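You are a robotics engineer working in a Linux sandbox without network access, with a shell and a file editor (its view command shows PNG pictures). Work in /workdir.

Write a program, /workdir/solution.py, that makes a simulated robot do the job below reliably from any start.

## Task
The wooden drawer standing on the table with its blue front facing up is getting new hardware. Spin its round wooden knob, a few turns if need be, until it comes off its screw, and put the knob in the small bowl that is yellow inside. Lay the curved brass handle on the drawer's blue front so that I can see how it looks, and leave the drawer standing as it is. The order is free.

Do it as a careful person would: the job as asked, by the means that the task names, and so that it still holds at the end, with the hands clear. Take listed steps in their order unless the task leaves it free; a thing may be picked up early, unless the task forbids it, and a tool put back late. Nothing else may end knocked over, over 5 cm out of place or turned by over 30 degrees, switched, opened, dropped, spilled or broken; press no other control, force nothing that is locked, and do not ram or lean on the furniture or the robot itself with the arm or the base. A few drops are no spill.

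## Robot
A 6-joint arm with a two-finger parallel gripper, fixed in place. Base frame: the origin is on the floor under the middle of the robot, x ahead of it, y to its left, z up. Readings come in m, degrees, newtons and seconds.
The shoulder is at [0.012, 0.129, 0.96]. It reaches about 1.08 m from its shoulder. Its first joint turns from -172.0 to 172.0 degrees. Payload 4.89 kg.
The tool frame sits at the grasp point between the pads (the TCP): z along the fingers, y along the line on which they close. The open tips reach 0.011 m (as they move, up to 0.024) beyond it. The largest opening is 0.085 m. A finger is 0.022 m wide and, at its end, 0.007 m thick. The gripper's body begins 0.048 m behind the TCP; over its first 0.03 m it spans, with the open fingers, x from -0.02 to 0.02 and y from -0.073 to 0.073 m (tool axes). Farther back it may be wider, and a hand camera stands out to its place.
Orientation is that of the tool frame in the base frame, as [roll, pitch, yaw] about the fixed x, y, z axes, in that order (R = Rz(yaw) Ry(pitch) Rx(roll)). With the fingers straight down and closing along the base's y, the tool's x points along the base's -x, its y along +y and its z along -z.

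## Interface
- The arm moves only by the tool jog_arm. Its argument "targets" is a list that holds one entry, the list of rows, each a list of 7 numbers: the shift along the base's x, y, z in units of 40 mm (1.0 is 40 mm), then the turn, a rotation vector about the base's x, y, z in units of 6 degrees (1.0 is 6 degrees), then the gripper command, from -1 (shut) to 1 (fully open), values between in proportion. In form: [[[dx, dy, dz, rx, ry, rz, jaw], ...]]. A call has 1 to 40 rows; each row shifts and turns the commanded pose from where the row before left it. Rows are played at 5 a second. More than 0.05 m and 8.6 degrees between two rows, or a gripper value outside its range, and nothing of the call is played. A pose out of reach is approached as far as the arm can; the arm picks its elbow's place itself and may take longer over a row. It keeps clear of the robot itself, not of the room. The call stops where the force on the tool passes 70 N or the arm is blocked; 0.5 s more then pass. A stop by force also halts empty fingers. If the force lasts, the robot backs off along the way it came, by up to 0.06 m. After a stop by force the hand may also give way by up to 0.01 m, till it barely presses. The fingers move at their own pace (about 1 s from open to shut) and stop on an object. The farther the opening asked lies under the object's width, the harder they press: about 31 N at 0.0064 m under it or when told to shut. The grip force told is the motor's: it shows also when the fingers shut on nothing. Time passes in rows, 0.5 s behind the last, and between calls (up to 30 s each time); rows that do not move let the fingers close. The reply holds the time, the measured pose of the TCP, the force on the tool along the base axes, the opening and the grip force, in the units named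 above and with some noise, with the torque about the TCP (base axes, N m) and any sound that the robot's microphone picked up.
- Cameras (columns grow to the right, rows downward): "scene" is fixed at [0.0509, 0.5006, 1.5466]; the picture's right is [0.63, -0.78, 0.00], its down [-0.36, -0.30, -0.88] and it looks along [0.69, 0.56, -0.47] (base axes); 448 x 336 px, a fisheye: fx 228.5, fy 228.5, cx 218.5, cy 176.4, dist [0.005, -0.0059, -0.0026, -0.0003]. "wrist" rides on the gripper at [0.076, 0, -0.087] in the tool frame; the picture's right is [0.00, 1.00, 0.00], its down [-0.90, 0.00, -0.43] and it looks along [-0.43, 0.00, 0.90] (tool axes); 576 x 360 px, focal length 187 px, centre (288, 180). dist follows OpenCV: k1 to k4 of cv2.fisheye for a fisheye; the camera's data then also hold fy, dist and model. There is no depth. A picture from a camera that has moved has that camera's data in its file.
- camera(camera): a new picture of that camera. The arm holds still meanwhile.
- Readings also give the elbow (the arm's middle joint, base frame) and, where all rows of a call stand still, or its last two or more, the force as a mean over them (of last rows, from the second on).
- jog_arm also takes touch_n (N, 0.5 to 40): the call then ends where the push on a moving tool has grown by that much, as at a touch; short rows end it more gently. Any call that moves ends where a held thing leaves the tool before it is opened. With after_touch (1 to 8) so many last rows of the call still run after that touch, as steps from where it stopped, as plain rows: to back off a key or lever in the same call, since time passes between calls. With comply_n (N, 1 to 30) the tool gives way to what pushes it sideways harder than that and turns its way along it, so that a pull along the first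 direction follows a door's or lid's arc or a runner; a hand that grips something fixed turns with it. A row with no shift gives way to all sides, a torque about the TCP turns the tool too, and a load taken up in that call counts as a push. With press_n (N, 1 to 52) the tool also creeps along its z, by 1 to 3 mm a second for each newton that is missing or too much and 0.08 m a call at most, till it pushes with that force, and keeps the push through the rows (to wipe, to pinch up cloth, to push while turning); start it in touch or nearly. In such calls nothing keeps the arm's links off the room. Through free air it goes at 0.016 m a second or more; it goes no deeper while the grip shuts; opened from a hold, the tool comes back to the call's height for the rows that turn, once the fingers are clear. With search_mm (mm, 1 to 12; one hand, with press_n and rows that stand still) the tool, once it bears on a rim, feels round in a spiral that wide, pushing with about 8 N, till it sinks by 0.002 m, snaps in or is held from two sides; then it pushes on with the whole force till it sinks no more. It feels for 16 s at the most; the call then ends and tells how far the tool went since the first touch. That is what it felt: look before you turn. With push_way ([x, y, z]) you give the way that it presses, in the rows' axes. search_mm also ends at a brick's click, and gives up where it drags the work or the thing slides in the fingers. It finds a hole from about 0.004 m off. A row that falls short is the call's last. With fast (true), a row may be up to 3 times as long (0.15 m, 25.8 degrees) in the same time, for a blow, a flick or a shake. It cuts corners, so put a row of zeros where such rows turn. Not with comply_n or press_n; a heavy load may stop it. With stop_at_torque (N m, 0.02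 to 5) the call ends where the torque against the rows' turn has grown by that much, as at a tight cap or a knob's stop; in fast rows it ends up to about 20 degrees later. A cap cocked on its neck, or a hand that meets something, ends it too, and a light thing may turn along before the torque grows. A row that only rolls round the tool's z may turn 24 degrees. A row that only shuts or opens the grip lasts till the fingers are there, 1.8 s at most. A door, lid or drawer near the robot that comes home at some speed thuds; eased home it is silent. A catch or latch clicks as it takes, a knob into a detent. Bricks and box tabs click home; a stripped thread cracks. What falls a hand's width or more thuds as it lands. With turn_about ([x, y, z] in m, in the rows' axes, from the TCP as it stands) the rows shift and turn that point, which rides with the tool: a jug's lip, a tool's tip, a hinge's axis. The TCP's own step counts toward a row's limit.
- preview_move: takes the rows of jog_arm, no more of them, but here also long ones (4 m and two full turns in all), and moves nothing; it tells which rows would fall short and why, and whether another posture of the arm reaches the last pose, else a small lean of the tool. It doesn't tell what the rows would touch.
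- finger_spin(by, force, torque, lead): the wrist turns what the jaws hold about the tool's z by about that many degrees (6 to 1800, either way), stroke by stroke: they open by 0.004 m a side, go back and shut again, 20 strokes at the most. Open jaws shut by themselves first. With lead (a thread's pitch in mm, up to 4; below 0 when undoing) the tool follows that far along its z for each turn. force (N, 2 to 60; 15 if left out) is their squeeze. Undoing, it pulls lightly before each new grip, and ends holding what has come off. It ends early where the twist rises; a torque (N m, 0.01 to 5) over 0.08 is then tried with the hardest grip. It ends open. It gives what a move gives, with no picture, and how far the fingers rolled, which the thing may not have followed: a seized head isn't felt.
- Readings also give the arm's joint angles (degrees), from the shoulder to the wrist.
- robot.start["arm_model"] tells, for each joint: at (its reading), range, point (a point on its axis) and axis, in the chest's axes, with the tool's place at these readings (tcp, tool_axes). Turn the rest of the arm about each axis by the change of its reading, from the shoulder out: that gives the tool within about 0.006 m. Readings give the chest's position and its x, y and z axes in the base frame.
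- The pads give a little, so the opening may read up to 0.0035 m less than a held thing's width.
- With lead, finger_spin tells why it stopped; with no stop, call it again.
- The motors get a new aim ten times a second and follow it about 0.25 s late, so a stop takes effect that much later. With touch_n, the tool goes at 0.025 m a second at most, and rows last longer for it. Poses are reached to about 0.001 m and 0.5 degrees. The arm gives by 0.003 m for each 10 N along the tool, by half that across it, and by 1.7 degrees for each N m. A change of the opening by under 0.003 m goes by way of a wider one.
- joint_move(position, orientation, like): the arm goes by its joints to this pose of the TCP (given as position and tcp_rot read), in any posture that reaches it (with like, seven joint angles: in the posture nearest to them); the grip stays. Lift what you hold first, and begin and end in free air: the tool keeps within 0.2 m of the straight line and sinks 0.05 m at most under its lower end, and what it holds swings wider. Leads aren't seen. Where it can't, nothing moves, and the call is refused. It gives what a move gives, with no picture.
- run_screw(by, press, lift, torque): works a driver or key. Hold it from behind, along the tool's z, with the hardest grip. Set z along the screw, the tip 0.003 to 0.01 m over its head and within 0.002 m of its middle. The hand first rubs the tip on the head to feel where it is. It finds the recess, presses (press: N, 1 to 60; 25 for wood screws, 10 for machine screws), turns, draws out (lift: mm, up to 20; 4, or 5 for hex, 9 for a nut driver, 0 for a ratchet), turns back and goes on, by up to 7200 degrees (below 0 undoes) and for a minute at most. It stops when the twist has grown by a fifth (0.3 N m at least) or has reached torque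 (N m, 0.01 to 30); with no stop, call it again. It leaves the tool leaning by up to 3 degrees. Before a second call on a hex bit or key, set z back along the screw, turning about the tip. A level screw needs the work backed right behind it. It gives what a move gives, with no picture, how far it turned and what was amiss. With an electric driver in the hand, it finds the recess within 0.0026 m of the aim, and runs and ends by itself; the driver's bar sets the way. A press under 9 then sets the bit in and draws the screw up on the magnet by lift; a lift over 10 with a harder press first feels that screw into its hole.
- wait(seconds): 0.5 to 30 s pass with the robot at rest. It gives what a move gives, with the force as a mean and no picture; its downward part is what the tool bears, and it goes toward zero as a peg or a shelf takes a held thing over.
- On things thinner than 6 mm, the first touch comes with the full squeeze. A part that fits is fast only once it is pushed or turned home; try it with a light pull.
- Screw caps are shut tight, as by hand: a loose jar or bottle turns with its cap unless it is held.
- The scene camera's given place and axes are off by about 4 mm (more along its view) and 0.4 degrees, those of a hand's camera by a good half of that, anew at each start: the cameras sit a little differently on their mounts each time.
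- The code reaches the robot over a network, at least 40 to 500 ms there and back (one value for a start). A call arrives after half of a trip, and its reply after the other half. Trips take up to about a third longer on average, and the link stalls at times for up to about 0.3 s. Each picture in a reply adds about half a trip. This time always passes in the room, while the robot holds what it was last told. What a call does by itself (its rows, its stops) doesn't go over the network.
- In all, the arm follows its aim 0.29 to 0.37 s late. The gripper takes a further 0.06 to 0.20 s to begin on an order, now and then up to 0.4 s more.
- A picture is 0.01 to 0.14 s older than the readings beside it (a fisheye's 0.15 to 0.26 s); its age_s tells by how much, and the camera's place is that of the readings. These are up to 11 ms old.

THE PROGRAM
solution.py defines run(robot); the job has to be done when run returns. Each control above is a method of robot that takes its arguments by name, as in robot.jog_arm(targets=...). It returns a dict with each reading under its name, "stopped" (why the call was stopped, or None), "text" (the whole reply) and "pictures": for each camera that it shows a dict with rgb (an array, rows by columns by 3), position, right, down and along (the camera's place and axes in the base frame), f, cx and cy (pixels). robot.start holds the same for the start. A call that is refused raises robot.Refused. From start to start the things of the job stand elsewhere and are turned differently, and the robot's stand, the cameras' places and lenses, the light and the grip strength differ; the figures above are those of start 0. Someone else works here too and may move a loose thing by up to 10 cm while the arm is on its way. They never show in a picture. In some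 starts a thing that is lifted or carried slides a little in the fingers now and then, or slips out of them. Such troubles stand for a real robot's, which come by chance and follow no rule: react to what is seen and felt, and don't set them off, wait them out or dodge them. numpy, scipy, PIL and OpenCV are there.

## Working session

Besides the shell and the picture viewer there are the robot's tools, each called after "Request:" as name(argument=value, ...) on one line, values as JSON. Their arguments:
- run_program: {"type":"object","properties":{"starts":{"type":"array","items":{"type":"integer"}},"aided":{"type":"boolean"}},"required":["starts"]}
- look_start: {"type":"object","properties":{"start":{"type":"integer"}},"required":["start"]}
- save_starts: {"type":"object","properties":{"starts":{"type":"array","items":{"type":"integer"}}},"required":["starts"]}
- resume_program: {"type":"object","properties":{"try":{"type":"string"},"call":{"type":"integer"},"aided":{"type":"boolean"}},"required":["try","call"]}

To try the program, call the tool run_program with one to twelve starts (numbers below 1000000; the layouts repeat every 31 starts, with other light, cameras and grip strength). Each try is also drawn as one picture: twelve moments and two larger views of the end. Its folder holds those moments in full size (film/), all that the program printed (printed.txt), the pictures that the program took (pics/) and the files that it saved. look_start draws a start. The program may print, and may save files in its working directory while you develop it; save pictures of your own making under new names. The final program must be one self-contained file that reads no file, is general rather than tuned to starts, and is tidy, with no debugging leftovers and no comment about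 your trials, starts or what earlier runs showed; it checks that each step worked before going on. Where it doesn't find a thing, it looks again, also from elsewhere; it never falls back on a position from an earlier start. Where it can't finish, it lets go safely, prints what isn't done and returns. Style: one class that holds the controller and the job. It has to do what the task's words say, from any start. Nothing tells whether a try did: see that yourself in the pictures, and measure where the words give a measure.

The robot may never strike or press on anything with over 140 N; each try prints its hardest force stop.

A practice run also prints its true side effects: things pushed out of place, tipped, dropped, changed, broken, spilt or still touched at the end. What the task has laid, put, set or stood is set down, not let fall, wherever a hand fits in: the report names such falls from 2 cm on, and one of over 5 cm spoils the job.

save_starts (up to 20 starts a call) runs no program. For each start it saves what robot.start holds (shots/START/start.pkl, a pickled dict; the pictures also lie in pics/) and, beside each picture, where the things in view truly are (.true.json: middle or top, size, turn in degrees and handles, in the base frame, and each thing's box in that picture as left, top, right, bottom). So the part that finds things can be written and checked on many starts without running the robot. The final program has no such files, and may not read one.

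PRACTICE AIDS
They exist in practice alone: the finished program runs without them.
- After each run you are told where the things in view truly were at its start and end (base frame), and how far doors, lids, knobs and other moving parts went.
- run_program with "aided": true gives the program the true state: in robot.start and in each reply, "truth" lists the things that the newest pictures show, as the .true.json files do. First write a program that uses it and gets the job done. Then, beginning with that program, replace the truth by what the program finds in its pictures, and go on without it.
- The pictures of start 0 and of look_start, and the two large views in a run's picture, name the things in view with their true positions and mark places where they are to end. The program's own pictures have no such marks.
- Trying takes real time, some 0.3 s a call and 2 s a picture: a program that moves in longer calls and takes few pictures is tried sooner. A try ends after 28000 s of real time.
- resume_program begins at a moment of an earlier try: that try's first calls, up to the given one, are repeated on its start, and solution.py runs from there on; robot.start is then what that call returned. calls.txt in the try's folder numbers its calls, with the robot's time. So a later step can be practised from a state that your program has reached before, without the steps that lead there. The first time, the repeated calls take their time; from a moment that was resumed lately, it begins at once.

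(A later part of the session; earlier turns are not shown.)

Request:
run_program(starts=[15,16,17,18,19,20,21,22,23,24,25,26], aided=true)

```text
start 15: the program ran to its end; ended at 283 s after 50 calls; force stops 0; side effects: none; picture: runs/008_start15/film.png
truly, at the start (base frame, m): dresser drawer middle [0.526, 0.58, 0.864], turned -142.0 degrees; old wooden knob middle [0.526, 0.58, 0.975], turned -142.0 degrees; small bowl middle [0.284, 0.696, 0.783], turned -54.0 degrees; curved brass handle middle [0.743, 0.416, 0.765], turned -73.0 degrees
truly, at the end (base frame, m): dresser drawer middle [0.526, 0.58, 0.864], turned -142.0 degrees; old wooden knob middle [0.285, 0.695, 0.782], turned 156.0 degrees; small bowl middle [0.284, 0.696, 0.783], turned -54.0 degrees; curved brass handle middle [0.542, 0.563, 0.965], turned -142.0 degrees
-86.0 F [1.3, 0.0, 0.3] w 0.0264 0.0  
34 jog_arm 2  t=249 [0.76, 0.4216, 0.8231] [180.  -0. -73.] q 58.1 -85.7 F [0.7, 0.1, -0.5] w 0.0264 0.0  
35 jog_arm 5 5 t=251 [0.7595, 0.4211, 0.801] [180.   0. -73.] q 58.9 -85.3 F [-0.3, 0.0, 0.4] w 0.0264 0.1  
36 jog_arm 26 2 t=255 [0.7602, 0.421, 0.7838] [-180.   -0.  -73.] q 59.7 -85.2 F [0.4, 0.1, 0.1] w 0.0264 0.1 ["stopped in row 20: the force on the tool changed by as much as was asked; the commanded pose now lies on the row's line, as far along as the tool got"] 
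37 jog_arm 1  t=256 [0.7601, 0.4212, 0.7838] [-180.   -0.  -73.] q 59.7 -85.2 F [0.5, 0.0, 0.0] w 0.0264 0.0  
38 jog_arm 1  t=258 [0.7598, 0.4213, 0.7848] [-180.   -0.  -73.] q 59.6 -85.2 F [-0.2, -0.3, 0.8] w 0.0097 38.3  
39 jog_arm 2  t=259 [0.7599, 0.4212, 0.7848] [-180.   -0.  -73.] q 59.6 -85.2 F [-0.2, 0.5, 1.5] w 0.0097 38.2  
40 jog_arm 9  t=262 [0.7595, 0.4207, 0.8542] [-180.   -0.  -73.] q 57.0 -85.2 F [0.1, 0.7, -1.2] w 0.0097 38.5  ('LOAD', array([-13.,  -5., -20.]), 0)
41 jog_arm 19  t=267 [0.5048, 0.5488, 1.1468] [ 180.   12. -129.] q 68.0 -11.8 F [-0.3, 0.3, 0.7] w 0.0097 39.0  ('LOAD', array([ -9.,  12., -20.]), 12)
42 camera #8
   fit front [0.5288 0.5788 0.96  ] 38.0 score 0.81 ('err', array([ 2.8, -1.2]), -142.0)
43 jog_arm 7  t=269 [0.5505, 0.55, 1.0329] [-180.    0. -142.] q 62.5 0.3 F [0.6, 0.4, -0.8] w 0.0097 38.0  ('LOAD', array([ -8.,  11., -20.]), 0)
44 jog_arm 7 5 t=272 [0.5492, 0.5515, 1.0002] [ 180.   -0. -142.] q 65.8 0.3 F [0.4, 0.6, -0.3] w 0.0097 38.6  ('LOAD', array([ -9.,  11., -20.]), 0)
45 jog_arm 25 2 t=276 [0.5512, 0.5518, 0.9848] [ 180.   -0. -142.] q 67.0 0.2 F [-0.3, -0.3, -0.2] w 0.0097 39.0 ["stopped in row 18: the force on the tool changed by as much as was asked; the commanded pose now lies on the row's line, as far along as the tool got"] ('LOAD', array([ -9.,  11., -20.]), 0)
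46 jog_arm 1  t=277 [0.5512, 0.5518, 0.9848] [ 180.   -0. -142.] q 67.0 0.2 F [0.2, 1.0, 0.1] w 0.022 0.0  
47 jog_arm 6  t=279 [0.5518, 0.5505, 1.0545] [ 180.   -0. -142.] q 59.1 0.1 F [0.2, 0.1, 0.0] w 0.022 0.1  
48 jog_arm 1  t=281 [0.5516, 0.5507, 1.0545] [ 180.    0. -142.] q 59.2 0.2 F [0.9, -0.2, -0.1] w 0.0854 0.1  
49 jog_arm 3  t=282 [0.5042, 0.5463, 1.1455] [ 180.   12. -129.] q 68.5 -11.7 F [-0.2, -0.4, 0.7] w 0.0854 0.0  
50 camera #9
   fit front [0.5288 0.5801 0.96  ] 38.0 score 0.86 ('err', array([2.8, 0.1]), -142.0)
   fit handle [0.5438 0.5639 0.9648] 218.0 score 0.85 ('err', array([1.8, 0.9]), -142.0)
END

start 16: the program ran to its end; ended at 262 s after 50 calls; force stops 0; side effects: none; picture: runs/008_start16/film.png
truly, at the start (base frame, m): dresser drawer middle [0.633, 0.463, 0.864], turned 56.0 degrees; old wooden knob middle [0.633, 0.463, 0.975], turned 56.0 degrees; small bowl middle [0.3, 0.873, 0.783], turned -39.0 degrees
truly, at the end (base frame, m): dresser drawer middle [0.632, 0.463, 0.864], turned 56.0 degrees; old wooden knob middle [0.3, 0.872, 0.782], turned 15.0 degrees; small bowl middle [0.3, 0.873, 0.783], turned -39.0 degrees; curved brass handle middle [0.65, 0.452, 0.965], turned -123.0 degrees
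, 1.1, -0.3] w 0.0255 0.0  
34 jog_arm 1  t=232 [0.8087, 0.3239, 0.8239] [180.  -0. -96.] q 58.3 -70.1 F [-0.3, -0.5, 0.8] w 0.0255 0.0  
35 jog_arm 5 5 t=234 [0.8079, 0.3235, 0.8002] [-180.    0.  -96.] q 60.1 -70.2 F [0.1, -0.2, 0.0] w 0.0255 0.0  
36 jog_arm 25 2 t=238 [0.8077, 0.3235, 0.7839] [-180.    0.  -96.] q 60.6 -70.2 F [0.4, 0.2, -0.5] w 0.0255 0.0 ["stopped in row 19: the force on the tool changed by as much as was asked; the commanded pose now lies on the row's line, as far along as the tool got"] 
37 jog_arm 1  t=239 [0.8082, 0.3235, 0.7841] [180.   0. -96.] q 60.0 -70.2 F [-0.5, 0.2, 0.6] w 0.0255 0.1  
38 jog_arm 1  t=240 [0.8079, 0.3235, 0.7843] [180.  -0. -96.] q 59.9 -70.2 F [-0.7, -0.3, 1.1] w 0.0096 26.0  
39 jog_arm 2  t=241 [0.808, 0.3234, 0.7843] [180.  -0. -96.] q 59.9 -70.2 F [0.2, 0.0, 1.0] w 0.0096 26.1  
40 jog_arm 9  t=244 [0.8076, 0.3232, 0.8539] [180.  -0. -96.] q 57.2 -70.2 F [0.3, -0.2, 0.2] w 0.0096 25.5  ('LOAD', array([-15.,   1., -20.]), 0)
41 jog_arm 18  t=248 [0.6053, 0.4339, 1.1465] [-180.   12. -141.] q 70.0 -12.0 F [0.6, 0.3, -0.7] w 0.0096 25.8  ('LOAD', array([ -6.,  13., -20.]), 12)
42 camera #8
   fit front [0.6343 0.4624 0.96  ] 56.3 score 0.83 ('err', array([ 2.3, -0.6]), 56.0)
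43 jog_arm 6  t=250 [0.6628, 0.4452, 1.0342] [-180.    0. -124.] q 59.3 -29.9 F [-1.0, -0.1, -1.1] w 0.0096 26.0  ('LOAD', array([-12.,   8., -20.]), 1)
44 jog_arm 7 5 t=252 [0.6624, 0.444, 0.9993] [-180.   -0. -124.] q 62.9 -30.0 F [-1.1, -0.1, -0.2] w 0.0096 25.4  ('LOAD', array([-12.,   7., -19.]), 0)
45 jog_arm 24 2 t=256 [0.6624, 0.4443, 0.9843] [ 180.    0. -123.] q 64.6 -30.6 F [0.2, 0.9, 0.7] w 0.0096 25.6 ["stopped in row 17: the force on the tool changed by as much as was asked; the commanded pose now lies on the row's line, as far along as the tool got"] ('LOAD', array([-12.,   8., -19.]), 0)
46 jog_arm 1  t=257 [0.6624, 0.4443, 0.9843] [ 180.    0. -123.] q 64.6 -30.6 F [0.0, -0.3, 0.6] w 0.0212 0.1  
47 jog_arm 6  t=259 [0.6619, 0.4439, 1.0541] [ 180.    0. -123.] q 56.5 -30.6 F [0.4, -0.1, -0.1] w 0.0212 0.1  
48 jog_arm 1  t=261 [0.6619, 0.444, 1.0541] [ 180.    0. -123.] q 56.5 -30.6 F [0.4, 0.5, -0.7] w 0.0853 0.0  
49 jog_arm 4  t=262 [0.6037, 0.4375, 1.1454] [-180.   12. -141.] q 69.9 -11.6 F [0.0, -0.8, -0.3] w 0.0853 0.1  
50 camera #9
   fit front [0.6343 0.4624 0.96  ] 56.3 score 0.87 ('err', array([ 2.3, -0.6]), 56.0)
   fit handle [0.6506 0.4522 0.9648] 236.3 score 0.85 ('err', array([0.6, 0.2]), -123.0)
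END

start 17: the program ran to its end; ended at 285 s after 54 calls; force stops 0; side effects: none; picture: runs/008_start17/film.png
truly, at the start (base frame, m): dresser drawer middle [0.686, 0.553, 0.864], turned -92.0 degrees; old wooden knob middle [0.686, 0.553, 0.975], turned -92.0 degrees; small bowl middle [0.406, 0.957, 0.783], turned -78.0 degrees; curved brass handle middle [0.888, 0.42, 0.765], turned 105.0 degrees
truly, at the end (base frame, m): dresser drawer middle [0.685, 0.552, 0.864], turned -93.0 degrees; old wooden knob middle [0.395, 0.945, 0.781], turned -150.0 degrees; small bowl middle [0.406, 0.957, 0.783], turned -78.0 degrees; curved brass handle middle [0.664, 0.552, 0.965], turned 88.0 degrees
0.873, 0.4149, 0.8008] [-180.    3.  -75.] q 20.3 -86.8 F [0.3, 0.1, -0.2] w 0.0263 0.0  
39 jog_arm 25 2 t=254 [0.8727, 0.4154, 0.7844] [-180.    3.  -75.] q 21.4 -86.8 F [-0.7, 0.8, 0.5] w 0.0263 0.0 ["stopped in row 18: the force on the tool changed by as much as was asked; the commanded pose now lies on the row's line, as far along as the tool got"] 
40 jog_arm 1  t=256 [0.8728, 0.4155, 0.7844] [-180.    3.  -75.] q 21.4 -86.8 F [0.1, -0.1, -0.2] w 0.0263 0.1  
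41 jog_arm 1  t=257 [0.8728, 0.4155, 0.7854] [-180.    3.  -75.] q 21.4 -86.8 F [0.1, 0.4, 0.6] w 0.0098 42.5  
42 jog_arm 2  t=258 [0.8728, 0.4155, 0.7854] [-180.    3.  -75.] q 21.3 -86.8 F [0.4, -1.1, 0.9] w 0.0098 42.9  
43 jog_arm 9  t=261 [0.8737, 0.4148, 0.8555] [-178.    4.  -75.] q 20.5 -87.0 F [-0.5, 1.0, -0.7] w 0.0098 43.3  ('LOAD', array([ 14.,   5., -21.]), 2)
44 jog_arm 20  t=266 [0.6508, 0.529, 1.1424] [ 180.   12. -138.] q 47.0 -10.0 F [-0.1, -0.4, -0.3] w 0.0098 42.4  ('LOAD', array([ 12.,  -8., -20.]), 9)
45 camera #8
   fit front [0.6823 0.551  0.96  ] 88.0 score 0.80 ('err', array([-2.7, -1. ]), -93.0)
46 jog_arm 12  t=269 [0.6484, 0.55, 1.0392] [-180.    3.  -92.] q 45.3 -54.8 F [0.3, 0.1, -1.4] w 0.0098 42.4  ('LOAD', array([ 15.,   1., -20.]), 0)
47 jog_arm 8 5 t=271 [0.65, 0.5493, 0.9991] [180.   3. -92.] q 49.4 -55.0 F [0.9, -0.5, 0.3] w 0.0098 42.2  ('LOAD', array([ 14.,   1., -21.]), 1)
48 jog_arm 1  t=272 [0.6494, 0.5509, 1.0002] [-180.    3.  -92.] q 50.2 -55.3 F [-0.1, -0.1, -1.0] w 0.0098 42.5  ('LOAD', array([ 15.,   1., -20.]), 0)
49 jog_arm 24 2 t=277 [0.6496, 0.5519, 0.9855] [-180.    3.  -92.] q 51.1 -54.7 F [-0.5, -0.2, -0.8] w 0.0098 42.7 ["stopped in row 18: the force on the tool changed by as much as was asked; the commanded pose now lies on the row's line, as far along as the tool got"] ('LOAD', array([ 14.,   0., -21.]), 0)
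50 jog_arm 1  t=278 [0.6496, 0.5519, 0.9854] [-180.    3.  -92.] q 51.0 -54.7 F [-0.7, 0.1, 0.4] w 0.0222 0.0  
51 jog_arm 6  t=280 [0.6487, 0.5509, 1.0553] [-180.    3.  -92.] q 41.7 -54.7 F [0.1, -0.5, 1.0] w 0.0222 0.1  
52 jog_arm 1  t=282 [0.6486, 0.5512, 1.0553] [-180.    3.  -92.] q 41.6 -54.7 F [-0.1, 0.3, -0.7] w 0.0851 0.1  
53 jog_arm 9  t=284 [0.6531, 0.5265, 1.1464] [ 180.   12. -138.] q 46.5 -10.3 F [0.0, -0.3, -0.7] w 0.0851 0.0  
54 camera #9
   fit front [0.6823 0.551  0.96  ] 88.0 score 0.88 ('err', array([-2.7, -1. ]), -93.0)
   fit handle [0.6648 0.5522 0.9648] 88.0 score 0.87 ('err', array([0.8, 0.2]), 88.0)
END

start 18: the program ran to its end; ended at 275 s after 54 calls; force stops 0; side effects: none; picture: runs/008_start18/film.png
truly, at the start (base frame, m): dresser drawer middle [0.607, 0.542, 0.864], turned -125.0 degrees; old wooden knob middle [0.607, 0.542, 0.975], turned -125.0 degrees; small bowl middle [0.427, 0.669, 0.783], turned -16.0 degrees; curved brass handle middle [0.713, 0.395, 0.765], turned 26.0 degrees
truly, at the end (base frame, m): dresser drawer middle [0.606, 0.541, 0.864], turned -125.0 degrees; old wooden knob middle [0.424, 0.667, 0.782], turned 170.0 degrees; small bowl middle [0.427, 0.669, 0.783], turned -16.0 degrees; curved brass handle middle [0.59, 0.552, 0.965], turned 56.0 degrees
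0.7096, 0.4093, 0.7996] [-180.   -9. -154.] q 61.6 -4.0 F [0.6, 0.5, -0.3] w 0.0261 0.0  
39 jog_arm 24 2 t=248 [0.7099, 0.4087, 0.7852] [-180.   -9. -154.] q 62.1 -4.0 F [-0.5, -0.1, 0.0] w 0.0261 0.0 ["stopped in row 16: the force on the tool changed by as much as was asked; the commanded pose now lies on the row's line, as far along as the tool got"] 
40 jog_arm 1  t=249 [0.7099, 0.4087, 0.7852] [-180.   -9. -154.] q 62.1 -4.0 F [-0.1, 0.2, 0.3] w 0.0261 0.1  
41 jog_arm 1  t=250 [0.71, 0.4087, 0.7857] [-180.   -9. -154.] q 62.1 -4.0 F [-0.8, -0.1, 0.7] w 0.0099 22.2  
42 jog_arm 2  t=251 [0.71, 0.4087, 0.7857] [-180.   -9. -154.] q 62.1 -4.0 F [0.0, -0.1, 1.3] w 0.0099 21.7  
43 jog_arm 9  t=254 [0.7086, 0.4099, 0.857] [-180.   -9. -154.] q 59.0 -3.9 F [0.5, -0.7, -0.2] w 0.0099 21.3  ('LOAD', array([  3., -14., -21.]), 0)
44 jog_arm 17  t=258 [0.5838, 0.5103, 1.1424] [ 180.   12. -136.] q 63.2 -11.3 F [0.4, -0.1, -1.1] w 0.0099 21.4  ('LOAD', array([ 13.,  -7., -20.]), 21)
45 camera #9
   fit front [0.606  0.5406 0.96  ] 55.7 score 0.84 ('err', array([-0. , -0.4]), -125.0)
46 jog_arm 6  t=260 [0.5775, 0.5617, 1.0367] [ 180.   -9. -124.] q 40.5 -17.6 F [-0.2, -0.2, -0.6] w 0.0099 21.3  ('LOAD', array([ 10., -11., -21.]), 0)
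47 jog_arm 8 5 t=262 [0.5827, 0.5629, 1.0028] [ 180.   -9. -124.] q 44.5 -17.8 F [-0.4, -1.0, 0.0] w 0.0099 22.0  ('LOAD', array([ 10., -11., -21.]), 0)
48 jog_arm 1  t=264 [0.5799, 0.5624, 1.0008] [-180.   -9. -125.] q 45.7 -17.1 F [-0.5, 0.5, -0.8] w 0.0099 22.7  ('LOAD', array([ 10., -10., -21.]), 0)
49 jog_arm 24 2 t=268 [0.58, 0.5625, 0.9856] [ 180.   -9. -124.] q 47.6 -17.7 F [-0.1, 0.2, 0.1] w 0.0099 21.7 ["stopped in row 18: the force on the tool changed by as much as was asked; the commanded pose now lies on the row's line, as far along as the tool got"] ('LOAD', array([ 10., -10., -21.]), 0)
50 jog_arm 1  t=269 [0.58, 0.5625, 0.9855] [ 180.   -9. -124.] q 47.6 -17.7 F [0.4, 1.1, -0.5] w 0.0232 0.0  
51 jog_arm 6  t=271 [0.5797, 0.5618, 1.0553] [ 180.   -9. -124.] q 36.7 -17.7 F [0.0, -0.9, 1.3] w 0.0232 0.0  
52 jog_arm 1  t=273 [0.5797, 0.5619, 1.0553] [ 180.   -9. -124.] q 36.6 -17.7 F [-0.5, -0.9, 0.3] w 0.0852 0.1  
53 jog_arm 4  t=275 [0.579, 0.5137, 1.1436] [-180.   12. -135.] q 63.7 -11.2 F [-0.1, -1.5, -0.3] w 0.0852 0.1  
54 camera #10
   fit front [0.6073 0.5406 0.96  ] 55.1 score 0.87 ('err', array([ 1.3, -0.4]), -125.0)
   fit handle [0.5917 0.5497 0.9648] 55.1 score 0.90 ('err', array([ 1.7, -2.3]), 56.0)
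END

start 19: the program ran to its end; ended at 283 s after 45 calls; force stops 0; side effects: dresser drawer/cap on the floor; picture: runs/008_start19/film.png
truly, at the start (base frame, m): dresser drawer middle [0.586, 0.582, 0.864], turned -44.0 degrees; old wooden knob middle [0.586, 0.582, 0.975], turned -44.0 degrees; small bowl middle [0.218, 0.972, 0.783], turned -109.0 degrees; curved brass handle middle [0.878, 0.327, 0.765], turned -41.0 degrees
truly, at the end (base frame, m): dresser drawer middle [0.586, 0.581, 0.864], turned -44.0 degrees; small bowl middle [0.218, 0.972, 0.783], turned -109.0 degrees; curved brass handle middle [0.572, 0.563, 0.965], turned 137.0 degrees
.4 F [1.0, 0.2, -1.4] w 0.026 0.0  
29 jog_arm 2  t=244 [0.8874, 0.3373, 0.8233] [180.   0. 138.] q 29.5 55.8 F [-0.1, -0.1, -0.2] w 0.026 0.1  
30 jog_arm 5 5 t=246 [0.8885, 0.3366, 0.8002] [180.   0. 138.] q 30.5 55.7 F [-0.8, -0.4, -0.6] w 0.026 0.1  
31 jog_arm 25 2 t=250 [0.8884, 0.3354, 0.7838] [180.   0. 138.] q 31.5 55.2 F [0.8, -0.1, 0.6] w 0.026 0.1 ["stopped in row 21: the force on the tool changed by as much as was asked; the commanded pose now lies on the row's line, as far along as the tool got"] 
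32 jog_arm 1  t=252 [0.8884, 0.3354, 0.7838] [180.   0. 138.] q 31.6 55.2 F [-0.4, -0.3, 0.4] w 0.026 0.1  
33 jog_arm 1  t=253 [0.8891, 0.3361, 0.7852] [180.   0. 138.] q 31.1 55.2 F [-0.6, -0.2, -0.1] w 0.0097 28.2  
34 jog_arm 2  t=254 [0.8891, 0.3361, 0.7852] [180.   0. 138.] q 31.1 55.2 F [-0.5, -1.2, 0.1] w 0.0097 27.8  
35 jog_arm 9  t=257 [0.8879, 0.3351, 0.8542] [180.   0. 138.] q 27.0 55.1 F [-1.6, -0.4, 0.1] w 0.0097 27.2  ('LOAD', array([-11.,  -9., -20.]), 0)
36 jog_arm 23  t=263 [0.5586, 0.5501, 1.1461] [ 180.   12. -132.] q 60.1 -10.8 F [-0.3, -0.7, 0.1] w 0.0097 28.2  ('LOAD', array([ 12.,  -8., -20.]), 12)
37 camera #7
   fit front [0.5841 0.5784 0.96  ] 136.3 score 0.86 ('err', array([-1.9, -2.6]), -44.0)
38 jog_arm 13  t=266 [0.5608, 0.5553, 1.035] [180.   0. -43.] q 58.9 -99.1 F [-0.5, 1.0, -0.9] w 0.0097 27.3  ('LOAD', array([ 11.,   9., -20.]), 0)
39 jog_arm 8 5 t=269 [0.5604, 0.5543, 1.0006] [-180.    0.  -43.] q 63.7 -99.1 F [-0.8, 0.4, -0.6] w 0.0097 27.3  ('LOAD', array([ 12.,   9., -20.]), 0)
40 jog_arm 25 2 t=273 [0.5608, 0.5543, 0.985] [-180.   -0.  -43.] q 65.3 -99.0 F [-0.6, 0.2, 0.0] w 0.0097 28.0 ["stopped in row 18: the force on the tool changed by as much as was asked; the commanded pose now lies on the row's line, as far along as the tool got"] ('LOAD', array([ 11.,   9., -20.]), 0)
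41 jog_arm 1  t=275 [0.5608, 0.5543, 0.985] [-180.   -0.  -43.] q 65.3 -99.0 F [-0.3, 0.9, 0.0] w 0.0212 0.0  
42 jog_arm 6  t=277 [0.5604, 0.5541, 1.0542] [-180.   -0.  -43.] q 57.2 -98.9 F [0.1, -0.3, 0.6] w 0.0212 0.1  
43 jog_arm 1  t=279 [0.5604, 0.5542, 1.0542] [-180.   -0.  -43.] q 57.1 -98.9 F [0.2, -0.2, -0.2] w 0.0851 0.0  
44 jog_arm 15  t=283 [0.5579, 0.5489, 1.1456] [ 180.   12. -132.] q 61.0 -10.8 F [1.1, 0.3, -0.1] w 0.0851 0.0  
45 camera #8
   fit front [0.5841 0.5784 0.96  ] 136.3 score 0.88 ('err', array([-1.9, -2.6]), -44.0)
   fit handle [0.5735 0.5634 0.9648] 136.3 score 0.85 ('err', array([1.5, 0.4]), 137.0)
END

start 20: the program ran to its end; ended at 288 s after 50 calls; force stops 0; side effects: none; picture: runs/008_start20/film.png
truly, at the start (base frame, m): dresser drawer middle [0.672, 0.538, 0.864], turned -45.0 degrees; old wooden knob middle [0.672, 0.538, 0.975], turned -45.0 degrees; small bowl middle [0.384, 0.79, 0.783], turned -82.0 degrees; curved brass handle middle [0.876, 0.334, 0.765], turned 80.0 degrees
truly, at the end (base frame, m): dresser drawer middle [0.671, 0.537, 0.864], turned -45.0 degrees; old wooden knob middle [0.379, 0.789, 0.782], turned -101.0 degrees; small bowl middle [0.384, 0.79, 0.783], turned -82.0 degrees; curved brass handle middle [0.681, 0.553, 0.965], turned -45.0 degrees
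.3, 0.2] w 0.0255 0.1  
34 jog_arm 2  t=251 [0.86, 0.3374, 0.824] [ 180.    0. -102.] q 41.1 -64.6 F [0.4, 0.3, 0.5] w 0.0255 0.1  
35 jog_arm 5 5 t=252 [0.8606, 0.3393, 0.7998] [ 180.    0. -101.] q 41.7 -64.5 F [-0.5, 0.4, -1.0] w 0.0255 0.0  
36 jog_arm 24 2 t=257 [0.8605, 0.339, 0.7838] [-180.    0. -102.] q 42.6 -64.1 F [0.2, 0.5, 0.8] w 0.0255 0.0 ["stopped in row 20: the force on the tool changed by as much as was asked; the commanded pose now lies on the row's line, as far along as the tool got"] 
37 jog_arm 1  t=258 [0.8601, 0.3389, 0.7848] [-180.    0. -102.] q 42.7 -64.1 F [-0.6, 0.4, 0.4] w 0.0255 0.0  
38 jog_arm 1  t=260 [0.8601, 0.3389, 0.7852] [-179.    0. -102.] q 43.3 -64.1 F [0.6, -0.2, 0.9] w 0.0097 35.5  
39 jog_arm 2  t=261 [0.8601, 0.3389, 0.7852] [-179.    0. -102.] q 43.3 -64.1 F [-0.4, -0.1, 0.2] w 0.0097 35.6  
40 jog_arm 9  t=263 [0.8602, 0.3398, 0.8544] [-180.    0. -102.] q 39.4 -64.0 F [0.9, -0.4, -0.9] w 0.0097 36.0  ('LOAD', array([ 14.,  -5., -20.]), 0)
41 jog_arm 20  t=268 [0.6398, 0.5127, 1.1455] [ 180.   12. -138.] q 52.0 -10.7 F [-0.1, 0.8, -1.1] w 0.0097 35.6  ('LOAD', array([ 11.,  -9., -20.]), 12)
42 camera #8
   fit front [0.6685 0.5378 0.96  ] 134.9 score 0.81 ('err', array([-2.5,  0.8]), -45.0)
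43 jog_arm 13  t=272 [0.6939, 0.5634, 1.0355] [-180.    0.  135.] q 19.7 77.9 F [-0.6, 0.0, -0.9] w 0.0097 36.0  ('LOAD', array([-12.,  -9., -21.]), 0)
44 jog_arm 7 5 t=274 [0.6926, 0.5623, 1.0004] [180.   0. 135.] q 30.7 77.9 F [0.4, -0.3, -1.1] w 0.0097 36.0  ('LOAD', array([-12.,  -9., -20.]), 0)
45 jog_arm 24 2 t=278 [0.6927, 0.5614, 0.9852] [-180.    0.  135.] q 33.4 77.9 F [0.6, 0.8, -0.4] w 0.0097 35.4 ["stopped in row 18: the force on the tool changed by as much as was asked; the commanded pose now lies on the row's line, as far along as the tool got"] ('LOAD', array([-12.,  -8., -20.]), 0)
46 jog_arm 1  t=280 [0.6927, 0.5614, 0.9853] [-180.    0.  135.] q 33.5 77.9 F [-0.6, 0.3, -0.3] w 0.0226 0.1  
47 jog_arm 6  t=282 [0.693, 0.5624, 1.0557] [180.   0. 135.] q 15.3 77.9 F [-0.1, 0.1, 0.0] w 0.0226 0.0  
48 jog_arm 1  t=284 [0.693, 0.5623, 1.0556] [180.   0. 135.] q 15.2 77.9 F [0.7, -0.1, -0.3] w 0.0852 0.0  
49 jog_arm 15  t=288 [0.6368, 0.5103, 1.1462] [-180.   12. -138.] q 53.5 -10.6 F [-0.9, 0.5, 0.4] w 0.0852 0.1  
50 camera #9
   fit front [0.6685 0.5378 0.96  ] 134.9 score 0.82 ('err', array([-2.5,  0.8]), -45.0)
   fit handle [0.6793 0.5522 0.9648] 313.7 score 0.78 ('err', array([-1.7, -0.8]), -45.0)
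END

start 21: the program ran to its end; ended at 296 s after 57 calls; force stops 0; side effects: none; picture: runs/008_start21/film.png
truly, at the start (base frame, m): dresser drawer middle [0.624, 0.613, 0.864], turned -128.0 degrees; old wooden knob middle [0.624, 0.613, 0.975], turned -128.0 degrees; small bowl middle [0.303, 0.917, 0.783], turned -60.0 degrees; curved brass handle middle [0.817, 0.498, 0.765], turned 58.0 degrees
truly, at the end (base frame, m): dresser drawer middle [0.623, 0.613, 0.864], turned -128.0 degrees; old wooden knob middle [0.301, 0.915, 0.782], turned 180.0 degrees; small bowl middle [0.303, 0.917, 0.783], turned -60.0 degrees; curved brass handle middle [0.608, 0.626, 0.965], turned 52.0 degrees
58 0.0  
41 jog_arm 2  t=263 [0.8042, 0.5065, 0.8231] [-180.   -0. -122.] q 25.1 -32.2 F [-0.2, 0.8, 0.3] w 0.0258 0.1  
42 jog_arm 5 5 t=264 [0.8034, 0.5057, 0.7998] [ 180.    0. -122.] q 28.0 -32.4 F [0.9, 0.7, 0.0] w 0.0258 0.1  
43 jog_arm 24 2 t=269 [0.8026, 0.5053, 0.7839] [ 180.    0. -122.] q 29.4 -32.4 F [-0.5, -0.1, 0.3] w 0.0258 0.0 ["stopped in row 20: the force on the tool changed by as much as was asked; the commanded pose now lies on the row's line, as far along as the tool got"] 
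44 jog_arm 1  t=270 [0.8036, 0.505, 0.7849] [ 180.    0. -122.] q 29.1 -32.4 F [-0.5, 0.2, 1.7] w 0.0258 0.1  
45 jog_arm 1  t=272 [0.8036, 0.5051, 0.7845] [ 180.   -0. -122.] q 28.0 -32.4 F [0.1, -0.2, -0.2] w 0.0095 31.9  
46 jog_arm 2  t=273 [0.8037, 0.5051, 0.7847] [ 180.   -0. -122.] q 28.0 -32.4 F [0.3, 1.0, 0.5] w 0.0095 32.1  
47 jog_arm 9  t=276 [0.8027, 0.5056, 0.8542] [ 180.   -0. -122.] q 22.4 -32.3 F [-0.1, -0.5, -0.6] w 0.0095 32.0  ('LOAD', array([ 13.,  -6., -20.]), 0)
48 jog_arm 18  t=280 [0.5977, 0.5842, 1.1462] [ 180.   12. -133.] q 46.8 -10.2 F [-0.5, 0.0, -1.4] w 0.0095 32.1  ('LOAD', array([ 14.,  -5., -19.]), 12)
49 camera #10
   fit front [0.6211 0.612  0.96  ] 52.0 score 0.86 ('err', array([-1.9, -1. ]), -128.0)
50 jog_arm 6  t=282 [0.5942, 0.6303, 1.0352] [-180.    0. -128.] q 34.4 -11.3 F [-0.5, 0.3, -0.9] w 0.0095 32.0  ('LOAD', array([ 13.,  -7., -19.]), 1)
51 jog_arm 7 5 t=285 [0.5946, 0.6326, 1.0003] [ 180.    0. -128.] q 39.2 -11.8 F [0.2, 0.9, -2.1] w 0.0095 31.4  ('LOAD', array([ 12.,  -8., -19.]), 0)
52 jog_arm 24 2 t=289 [0.5959, 0.6328, 0.9846] [ 180.    0. -128.] q 40.8 -11.7 F [1.1, 0.3, -0.1] w 0.0095 31.9 ["stopped in row 19: the force on the tool changed by as much as was asked; the commanded pose now lies on the row's line, as far along as the tool got"] ('LOAD', array([ 12.,  -7., -20.]), 0)
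53 jog_arm 1  t=291 [0.5958, 0.6327, 0.9847] [ 180.    1. -128.] q 41.7 -11.8 F [0.1, 0.3, 0.1] w 0.0212 0.1  
54 jog_arm 6  t=293 [0.5942, 0.6328, 1.0532] [ 180.    1. -128.] q 30.0 -11.7 F [0.1, -0.2, -0.4] w 0.0212 0.1  
55 jog_arm 1  t=295 [0.5942, 0.6328, 1.0532] [ 180.    1. -128.] q 30.0 -11.7 F [0.4, -0.3, 0.8] w 0.0855 0.1  
56 jog_arm 3  t=296 [0.594, 0.5816, 1.1472] [ 180.   12. -133.] q 47.6 -10.2 F [0.2, -0.3, 0.0] w 0.0855 0.1  
57 camera #11
   fit front [0.6211 0.612  0.96  ] 52.0 score 0.90 ('err', array([-1.9, -1. ]), -128.0)
   fit handle [0.6079 0.6246 0.9648] 52.0 score 0.88 ('err', array([-0.1, -1.4]), 52.0)
END

start 22: the program ran to its end; ended at 284 s after 55 calls; force stops 0; side effects: none; picture: runs/008_start22/film.png
truly, at the start (base frame, m): dresser drawer middle [0.6, 0.549, 0.864], turned -98.0 degrees; old wooden knob middle [0.6, 0.549, 0.975], turned -98.0 degrees; small bowl middle [0.216, 0.919, 0.783], turned 119.0 degrees; curved brass handle middle [0.876, 0.236, 0.765], turned -3.0 degrees
truly, at the end (base frame, m): dresser drawer middle [0.599, 0.548, 0.864], turned -98.0 degrees; old wooden knob middle [0.219, 0.918, 0.782], turned -134.0 degrees; small bowl middle [0.216, 0.919, 0.783], turned 119.0 degrees; curved brass handle middle [0.577, 0.549, 0.965], turned 82.0 degrees
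49 [0.8784, 0.2512, 0.7997] [180.  -0. 176.] q 46.6 11.7 F [0.4, 0.4, -0.2] w 0.0261 0.1  
40 jog_arm 24 2 t=254 [0.8784, 0.2502, 0.7839] [-180.    0.  176.] q 47.7 11.7 F [0.1, 0.3, 0.8] w 0.0261 0.8 ["stopped in row 20: the force on the tool changed by as much as was asked; the commanded pose now lies on the row's line, as far along as the tool got"] 
41 jog_arm 1  t=255 [0.8775, 0.2508, 0.784] [-180.    0.  176.] q 48.0 11.8 F [0.1, 1.1, 0.8] w 0.0261 0.2  
42 jog_arm 1  t=256 [0.8776, 0.2509, 0.7844] [-180.    0.  176.] q 48.0 11.8 F [-0.4, 0.6, 0.9] w 0.0097 20.5  
43 jog_arm 2  t=257 [0.8775, 0.2509, 0.7844] [-180.    0.  176.] q 48.0 11.8 F [0.6, 0.0, 0.8] w 0.0097 20.7  
44 jog_arm 9  t=260 [0.8782, 0.2503, 0.8566] [-180.    0.  176.] q 44.3 11.8 F [0.5, -0.6, -0.9] w 0.0097 20.8  ('LOAD', array([ -2., -14., -20.]), 0)
45 jog_arm 23  t=265 [0.5722, 0.5189, 1.1451] [ 180.   12. -135.] q 63.2 -11.1 F [-0.4, 1.0, -1.5] w 0.0097 21.0  ('LOAD', array([ 13.,  -8., -21.]), 14)
46 camera #9
   fit front [0.5976 0.5476 0.96  ] 82.9 score 0.77 ('err', array([-1.4, -0.4]), -98.0)
47 jog_arm 11  t=269 [0.5637, 0.5512, 1.033] [-180.    0.  -97.] q 60.3 -45.8 F [-0.5, -0.2, 0.3] w 0.0097 21.0  ('LOAD', array([ 14.,  -3., -21.]), 6)
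48 jog_arm 7 5 t=271 [0.5626, 0.5509, 1.0019] [-180.    0.  -97.] q 64.2 -45.8 F [-0.6, -0.3, -1.1] w 0.0097 20.9  ('LOAD', array([ 14.,  -3., -21.]), 6)
49 jog_arm 1  t=272 [0.5633, 0.5518, 0.9987] [-180.    0.  -98.] q 64.2 -45.3 F [-0.1, 0.1, -0.6] w 0.0097 20.7  ('LOAD', array([ 14.,  -3., -21.]), 6)
50 jog_arm 23 2 t=276 [0.5629, 0.5523, 0.9839] [-180.    0.  -98.] q 65.6 -45.2 F [0.2, 0.1, 0.6] w 0.0097 20.6 ["stopped in row 17: the force on the tool changed by as much as was asked; the commanded pose now lies on the row's line, as far along as the tool got"] ('LOAD', array([ 14.,  -3., -19.]), 1)
51 jog_arm 1  t=278 [0.5624, 0.5515, 0.9842] [-180.    0.  -98.] q 65.9 -45.2 F [0.5, -0.3, 0.6] w 0.0224 0.0  
52 jog_arm 6  t=280 [0.5615, 0.552, 1.0535] [-180.    0.  -98.] q 57.9 -45.2 F [-0.9, -0.2, -0.1] w 0.0224 0.0  
53 jog_arm 1  t=281 [0.5613, 0.552, 1.0536] [-180.    0.  -97.] q 57.9 -45.5 F [0.5, -0.2, -0.4] w 0.0854 0.0  
54 jog_arm 8  t=284 [0.5709, 0.5193, 1.1476] [-180.   12. -134.] q 62.6 -11.2 F [0.6, 0.6, -0.2] w 0.0854 0.1  
55 camera #10
   fit front [0.5976 0.5476 0.96  ] 82.9 score 0.87 ('err', array([-1.4, -0.4]), -98.0)
   fit handle [0.5784 0.5482 0.9648] 82.9 score 0.87 ('err', array([ 1.4, -0.8]), 82.0)
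END

start 23: the program ran to its end; ended at 289 s after 59 calls; force stops 0; side effects: none; picture: runs/008_start23/film.png
truly, at the start (base frame, m): dresser drawer middle [0.539, 0.538, 0.864], turned -45.0 degrees; small bowl middle [0.297, 0.736, 0.783], turned -24.0 degrees; curved brass handle middle [0.767, 0.286, 0.765], turned 141.0 degrees
truly, at the end (base frame, m): dresser drawer middle [0.539, 0.539, 0.864], turned -44.0 degrees; old wooden knob middle [0.297, 0.737, 0.782], turned -98.0 degrees; small bowl middle [0.297, 0.736, 0.783], turned -24.0 degrees; curved brass handle middle [0.551, 0.55, 0.965], turned -44.0 degrees
3 0.0  
43 jog_arm 5 5 t=253 [0.7568, 0.2745, 0.7997] [-180.    0.  141.] q 76.4 50.2 F [0.3, -0.4, -0.6] w 0.0263 0.0  
44 jog_arm 24 2 t=257 [0.7566, 0.2747, 0.7839] [180.  -0. 141.] q 76.9 49.9 F [0.6, 0.2, 0.5] w 0.0263 0.1 ["stopped in row 18: the force on the tool changed by as much as was asked; the commanded pose now lies on the row's line, as far along as the tool got"] 
45 jog_arm 1  t=258 [0.7566, 0.2747, 0.7839] [180.  -0. 141.] q 76.9 49.9 F [0.4, -0.1, 0.0] w 0.0263 0.1  
46 jog_arm 1  t=259 [0.7566, 0.2748, 0.7844] [180.  -0. 141.] q 76.9 49.9 F [0.5, 1.1, 1.6] w 0.0098 43.6  
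47 jog_arm 2  t=260 [0.7566, 0.2748, 0.7844] [180.  -0. 141.] q 76.9 49.9 F [1.0, 0.2, 1.7] w 0.0098 43.5  
48 jog_arm 9  t=263 [0.7561, 0.274, 0.8541] [180.  -0. 141.] q 74.5 49.9 F [-1.0, 0.6, -1.7] w 0.0098 43.7  ('LOAD', array([ 10.,  11., -19.]), 0)
49 jog_arm 23  t=268 [0.5093, 0.5062, 1.147] [ 180.   12. -132.] q 74.0 -11.9 F [0.0, -0.1, -1.1] w 0.0098 43.5  ('LOAD', array([ -7.,  13., -19.]), 12)
50 camera #9
   fit front [0.537  0.5368 0.96  ] 136.3 score 0.86 ('err', array([-2. , -2.2]), -44.0)
51 jog_arm 19  t=273 [0.5637, 0.5599, 1.0336] [-180.   -0.  -44.] q 58.1 -98.6 F [0.0, 1.0, -0.7] w 0.0098 44.1  ('LOAD', array([-11., -10., -20.]), 0)
52 jog_arm 7 5 t=275 [0.5578, 0.5621, 1.0007] [180.  -0. -44.] q 62.1 -98.1 F [0.3, -0.2, -0.6] w 0.0098 43.9  ('LOAD', array([-11., -10., -20.]), 0)
53 jog_arm 1  t=276 [0.5603, 0.5599, 0.999] [-180.   -0.  -44.] q 62.9 -97.9 F [0.9, 0.2, -1.2] w 0.0098 43.9  ('LOAD', array([-10., -10., -20.]), 0)
54 jog_arm 24 2 t=280 [0.5614, 0.5597, 0.9841] [180.  -0. -44.] q 63.7 -98.4 F [0.9, 0.4, 0.3] w 0.0098 43.8 ["stopped in row 17: the force on the tool changed by as much as was asked; the commanded pose now lies on the row's line, as far along as the tool got"] ('LOAD', array([-10., -10., -19.]), 0)
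55 jog_arm 1  t=282 [0.5614, 0.5598, 0.9841] [180.  -0. -44.] q 63.7 -98.4 F [-0.6, -0.2, 0.0] w 0.0221 0.1  
56 jog_arm 6  t=284 [0.5618, 0.559, 1.0564] [180.  -0. -44.] q 55.1 -98.4 F [0.3, -0.9, -0.5] w 0.0221 0.0  
57 jog_arm 1  t=286 [0.5618, 0.559, 1.0564] [180.  -0. -44.] q 55.1 -98.4 F [0.3, 0.7, -0.9] w 0.0853 0.0  
58 jog_arm 15  t=289 [0.509, 0.5081, 1.1452] [ 180.   12. -132.] q 73.9 -11.9 F [0.5, -0.3, -0.6] w 0.0853 0.1  
59 camera #10
   fit front [0.537  0.5368 0.96  ] 136.3 score 0.88 ('err', array([-2. , -2.2]), -44.0)
   fit handle [0.549  0.5479 0.9648] 316.3 score 0.80 ('err', array([-2. , -2.1]), -44.0)
END

start 24: the program ran to its end; ended at 295 s after 53 calls; force stops 0; side effects: none; picture: runs/008_start24/film.png
truly, at the start (base frame, m): dresser drawer middle [0.525, 0.635, 0.864], turned -56.0 degrees; old wooden knob middle [0.525, 0.635, 0.975], turned -56.0 degrees; small bowl middle [0.302, 0.989, 0.783], turned -122.0 degrees; curved brass handle middle [0.789, 0.443, 0.765], turned -3.0 degrees
truly, at the end (base frame, m): dresser drawer middle [0.525, 0.635, 0.864], turned -56.0 degrees; old wooden knob middle [0.296, 0.973, 0.781], turned -173.0 degrees; small bowl middle [0.302, 0.989, 0.783], turned -122.0 degrees; curved brass handle middle [0.509, 0.621, 0.965], turned 123.0 degrees
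on the row's line, as far along as the tool got"] 
38 jog_arm 1  t=261 [0.7899, 0.4576, 0.7839] [-180.   -0.  177.] q 44.8 26.1 F [0.1, -0.2, 0.9] w 0.0266 0.0  
39 jog_arm 1  t=263 [0.7899, 0.4576, 0.7843] [-180.   -0.  177.] q 44.8 26.1 F [-0.4, 0.5, -0.1] w 0.0095 25.7  
40 jog_arm 2  t=264 [0.7899, 0.4576, 0.7843] [-180.   -0.  177.] q 44.8 26.1 F [-0.9, 0.4, 0.3] w 0.0095 26.2  
41 jog_arm 9  t=267 [0.7899, 0.4581, 0.8544] [-180.   -0.  177.] q 41.1 26.1 F [0.4, 0.4, 0.2] w 0.0095 25.6  ('LOAD', array([ -1., -14., -19.]), 0)
42 jog_arm 21  t=272 [0.5022, 0.6042, 1.1466] [ 180.   12. -126.] q 58.5 -10.9 F [0.8, -0.5, -0.5] w 0.0095 25.7  ('LOAD', array([ 14.,  -5., -22.]), 16)
43 camera #8
   fit front [0.5238 0.6325 0.96  ] 123.7 score 0.83 ('err', array([-1.2, -2.5]), -56.0)
44 jog_arm 14  t=276 [0.4954, 0.6143, 1.0332] [-180.    0.  -56.] q 58.6 -79.4 F [-0.1, 0.1, -1.8] w 0.0095 25.6  ('LOAD', array([ 12.,   8., -22.]), 14)
45 jog_arm 7 5 t=279 [0.496, 0.6144, 1.0002] [-180.   -0.  -56.] q 62.1 -79.2 F [-0.6, 0.2, -1.1] w 0.0095 25.9  ('LOAD', array([ 12.,   8., -22.]), 14)
46 jog_arm 25 2 t=281 [0.497, 0.6152, 0.992] [-180.   -0.  -56.] q 62.8 -79.3 F [0.3, 0.1, -1.2] w 0.0095 25.2 ["stopped in row 10: the force on the tool changed by as much as was asked; the commanded pose now lies on the row's line, as far along as the tool got"] ('LOAD', array([ 12.,   7., -22.]), 14)
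47 jog_arm 2  t=283 [0.497, 0.6152, 0.992] [-180.   -0.  -56.] q 62.8 -79.3 F [0.3, 0.2, 0.5] w 0.0095 25.6  ('LOAD', array([ 12.,   7., -22.]), 14)
48 jog_arm 17 4 t=286 [0.4963, 0.6138, 0.9844] [-180.   -0.  -57.] q 64.0 -78.8 F [0.6, 0.4, 1.0] w 0.0095 26.0 ["stopped in row 13: the force on the tool changed by as much as was asked; the commanded pose now lies on the row's line, as far along as the tool got"] ('LOAD', array([ 13.,   7., -18.]), 3)
49 jog_arm 1  t=287 [0.4963, 0.6138, 0.9844] [-180.   -0.  -57.] q 64.0 -78.8 F [0.0, -0.3, 1.0] w 0.0213 0.1  
50 jog_arm 6  t=290 [0.4961, 0.6136, 1.0531] [-180.   -0.  -57.] q 55.9 -78.8 F [1.0, -0.3, 0.2] w 0.0213 0.0  
51 jog_arm 1  t=292 [0.496, 0.6136, 1.0535] [-180.   -0.  -57.] q 55.8 -78.8 F [-0.4, -1.2, -0.3] w 0.0853 0.0  
52 jog_arm 11  t=295 [0.5, 0.6007, 1.1459] [ 180.   12. -126.] q 60.1 -10.9 F [-1.3, 0.3, -0.9] w 0.0853 0.1  
53 camera #9
   fit front [0.5225 0.6337 0.96  ] 123.7 score 0.86 ('err', array([-2.5, -1.3]), -56.0)
   fit handle [0.511  0.6217 0.9648] 123.7 score 0.84 ('err', array([2. , 0.7]), 123.0)
END

start 25: the program ran to its end; ended at 280 s after 50 calls; force stops 0; side effects: none; picture: runs/008_start25/film.png
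truly, at the start (base frame, m): dresser drawer middle [0.587, 0.658, 0.864], turned -45.0 degrees; old wooden knob middle [0.587, 0.658, 0.975], turned -45.0 degrees; small bowl middle [0.356, 0.795, 0.783], turned -44.0 degrees; curved brass handle middle [0.884, 0.37, 0.765], turned -36.0 degrees
truly, at the end (base frame, m): dresser drawer middle [0.586, 0.657, 0.864], turned -45.0 degrees; old wooden knob middle [0.355, 0.794, 0.782], turned -106.0 degrees; small bowl middle [0.356, 0.796, 0.783], turned -44.0 degrees; curved brass handle middle [0.57, 0.641, 0.965], turned 135.0 degrees; cross screwdriver middle [0.778, 0.707, 0.775], turned -35.0 degrees
jog_arm 5 5 t=243 [0.8901, 0.3803, 0.8004] [180.   3. 144.] q 22.7 53.3 F [0.1, 1.0, -0.6] w 0.0263 0.1  
35 jog_arm 25 2 t=247 [0.8907, 0.381, 0.7844] [-180.    3.  144.] q 23.1 53.4 F [-0.5, 0.8, -0.3] w 0.0263 0.1 ["stopped in row 20: the force on the tool changed by as much as was asked; the commanded pose now lies on the row's line, as far along as the tool got"] 
36 jog_arm 1  t=248 [0.8907, 0.3798, 0.7846] [-180.    3.  144.] q 23.7 53.4 F [-0.2, -0.8, -1.1] w 0.0263 0.0  
37 jog_arm 1  t=250 [0.8907, 0.3799, 0.7851] [-180.    3.  144.] q 23.7 53.3 F [0.3, 1.0, 1.2] w 0.0098 26.4  
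38 jog_arm 2  t=251 [0.8907, 0.3799, 0.7851] [-180.    3.  144.] q 23.7 53.3 F [1.1, 1.0, 1.2] w 0.0098 26.3  
39 jog_arm 9  t=253 [0.8913, 0.38, 0.8553] [-179.    3.  144.] q 13.9 53.4 F [-0.1, -0.7, -0.8] w 0.0098 26.8  ('LOAD', array([ -8., -12., -20.]), 1)
40 jog_arm 24  t=259 [0.5577, 0.6237, 1.1471] [ 180.   12. -128.] q 45.2 -10.3 F [0.6, -0.7, -0.5] w 0.0098 26.8  ('LOAD', array([ 13.,  -6., -20.]), 9)
41 camera #8
   fit front [0.5826 0.6553 0.96  ] 135.1 score 0.87 ('err', array([-3.4, -1.7]), -45.0)
42 jog_arm 17  t=264 [0.559, 0.6326, 1.0343] [-180.    3.  -45.] q 43.1 -93.8 F [0.7, 0.0, 0.3] w 0.0098 26.2  ('LOAD', array([ 10.,  10., -20.]), 1)
43 jog_arm 7 5 t=266 [0.5615, 0.6306, 1.0016] [-180.    3.  -45.] q 47.9 -94.0 F [-0.3, -0.1, -1.0] w 0.0098 27.0  ('LOAD', array([  9.,  10., -20.]), 1)
44 jog_arm 1  t=267 [0.5598, 0.6307, 1.0006] [180.   3. -45.] q 47.2 -93.8 F [0.3, -0.1, -0.8] w 0.0098 27.0  ('LOAD', array([ 10.,  10., -21.]), 0)
45 jog_arm 25 2 t=271 [0.5605, 0.6309, 0.985] [180.   3. -45.] q 49.3 -94.4 F [-1.0, 0.3, 0.2] w 0.0098 26.2 ["stopped in row 18: the force on the tool changed by as much as was asked; the commanded pose now lies on the row's line, as far along as the tool got"] ('LOAD', array([  9.,  10., -20.]), 0)
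46 jog_arm 1  t=273 [0.5606, 0.6308, 0.985] [180.   3. -45.] q 49.3 -94.4 F [0.9, -0.7, -0.2] w 0.0215 0.1  
47 jog_arm 6  t=275 [0.5597, 0.6316, 1.055] [180.   3. -45.] q 38.7 -94.4 F [0.5, -1.4, -0.4] w 0.0215 0.0  
48 jog_arm 1  t=276 [0.5596, 0.6317, 1.0555] [180.   3. -45.] q 38.7 -94.0 F [0.0, 0.0, -0.3] w 0.0853 0.0  
49 jog_arm 13  t=280 [0.5592, 0.625, 1.1445] [-180.   12. -128.] q 45.1 -10.1 F [0.1, 0.2, -0.2] w 0.0853 0.0  
50 camera #9
   fit front [0.5839 0.6553 0.96  ] 135.1 score 0.90 ('err', array([-2.1, -1.7]), -45.0)
   fit handle [0.5712 0.6427 0.9648] 135.1 score 0.86 ('err', array([1.2, 1.7]), 135.0)
END

start 26: the program ran to its end; ended at 295 s after 51 calls; force stops 0; side effects: none; picture: runs/008_start26/film.png
truly, at the start (base frame, m): dresser drawer middle [0.63, 0.524, 0.864], turned 43.0 degrees; old wooden knob middle [0.63, 0.524, 0.975], turned 43.0 degrees; small bowl middle [0.312, 0.757, 0.783], turned -161.0 degrees; curved brass handle middle [0.936, 0.275, 0.765], turned 124.0 degrees
truly, at the end (base frame, m): dresser drawer middle [0.629, 0.523, 0.864], turned 43.0 degrees; old wooden knob middle [0.311, 0.757, 0.782], turned -7.0 degrees; small bowl middle [0.312, 0.757, 0.783], turned -161.0 degrees; curved brass handle middle [0.641, 0.508, 0.965], turned -137.0 degrees
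, 0.0] w 0.0262 0.1  
35 jog_arm 2  t=257 [0.9237, 0.2644, 0.8246] [-180.    0.  125.] q 23.1 63.5 F [0.3, 0.2, 0.8] w 0.0262 0.2  
36 jog_arm 5 5 t=259 [0.9241, 0.2652, 0.8001] [-180.    0.  125.] q 24.6 63.5 F [-0.4, 0.4, -0.2] w 0.0262 0.0  
37 jog_arm 25 2 t=264 [0.9246, 0.2659, 0.7838] [-180.    0.  125.] q 25.2 63.5 F [0.4, 1.0, 0.4] w 0.0262 0.1 ["stopped in row 20: the force on the tool changed by as much as was asked; the commanded pose now lies on the row's line, as far along as the tool got"] 
38 jog_arm 1  t=265 [0.9247, 0.2659, 0.7838] [-180.    0.  125.] q 25.2 63.5 F [-0.2, -0.4, 0.6] w 0.0262 0.0  
39 jog_arm 1  t=267 [0.9248, 0.2658, 0.7848] [-180.    0.  125.] q 25.2 63.5 F [0.0, 0.8, 1.2] w 0.0093 32.5  
40 jog_arm 2  t=268 [0.9248, 0.2658, 0.7848] [-180.    0.  125.] q 25.2 63.5 F [-0.1, 0.6, 1.4] w 0.0093 32.8  
41 jog_arm 9  t=271 [0.9244, 0.2658, 0.8546] [-180.    0.  125.] q 18.7 63.5 F [-0.2, -0.5, -0.4] w 0.0093 32.7  ('LOAD', array([ 11.,   9., -21.]), 0)
42 jog_arm 20  t=276 [0.6019, 0.4971, 1.1488] [-180.   12. -137.] q 61.4 -11.1 F [0.4, -0.1, -0.3] w 0.0093 32.7  ('LOAD', array([ -8.,  13., -20.]), 12)
43 camera #9
   fit front [0.6305 0.5224 0.96  ] 42.9 score 0.85 ('err', array([ 1.5, -0.6]), 43.0)
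44 jog_arm 6  t=279 [0.6527, 0.4975, 1.031] [ 180.    0. -138.] q 52.9 -12.6 F [0.4, -0.1, -0.3] w 0.0093 32.5  ('LOAD', array([-11.,  10., -20.]), 0)
45 jog_arm 7 5 t=282 [0.6527, 0.4988, 0.9999] [-180.    0. -137.] q 56.4 -12.8 F [0.0, 0.2, -1.6] w 0.0093 32.2  ('LOAD', array([-11.,   9., -20.]), 0)
46 jog_arm 25 2 t=286 [0.6518, 0.499, 0.9848] [ 180.    0. -137.] q 58.2 -12.9 F [-0.2, 0.0, 0.2] w 0.0093 32.7 ["stopped in row 18: the force on the tool changed by as much as was asked; the commanded pose now lies on the row's line, as far along as the tool got"] ('LOAD', array([-11.,   9., -20.]), 0)
47 jog_arm 1  t=288 [0.6518, 0.499, 0.9848] [ 180.    0. -137.] q 58.2 -12.9 F [0.3, 0.3, 0.2] w 0.0209 0.0  
48 jog_arm 6  t=290 [0.6523, 0.4999, 1.0532] [ 180.    0. -137.] q 49.2 -12.9 F [0.0, 0.5, 0.1] w 0.0209 0.1  
49 jog_arm 1  t=292 [0.6522, 0.4999, 1.0533] [ 180.    0. -137.] q 49.2 -12.9 F [-0.1, 0.8, 0.2] w 0.0854 0.1  
50 jog_arm 4  t=294 [0.6009, 0.4948, 1.1461] [-180.   12. -138.] q 62.2 -10.9 F [0.1, -0.2, 0.2] w 0.0854 0.1  
51 camera #10
   fit front [0.6305 0.5224 0.96  ] 42.9 score 0.90 ('err', array([ 1.5, -0.6]), 43.0)
   fit handle [0.6407 0.5091 0.9648] 223.7 score 0.83 ('err', array([-0.3,  1.1]), -137.0)
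END
```

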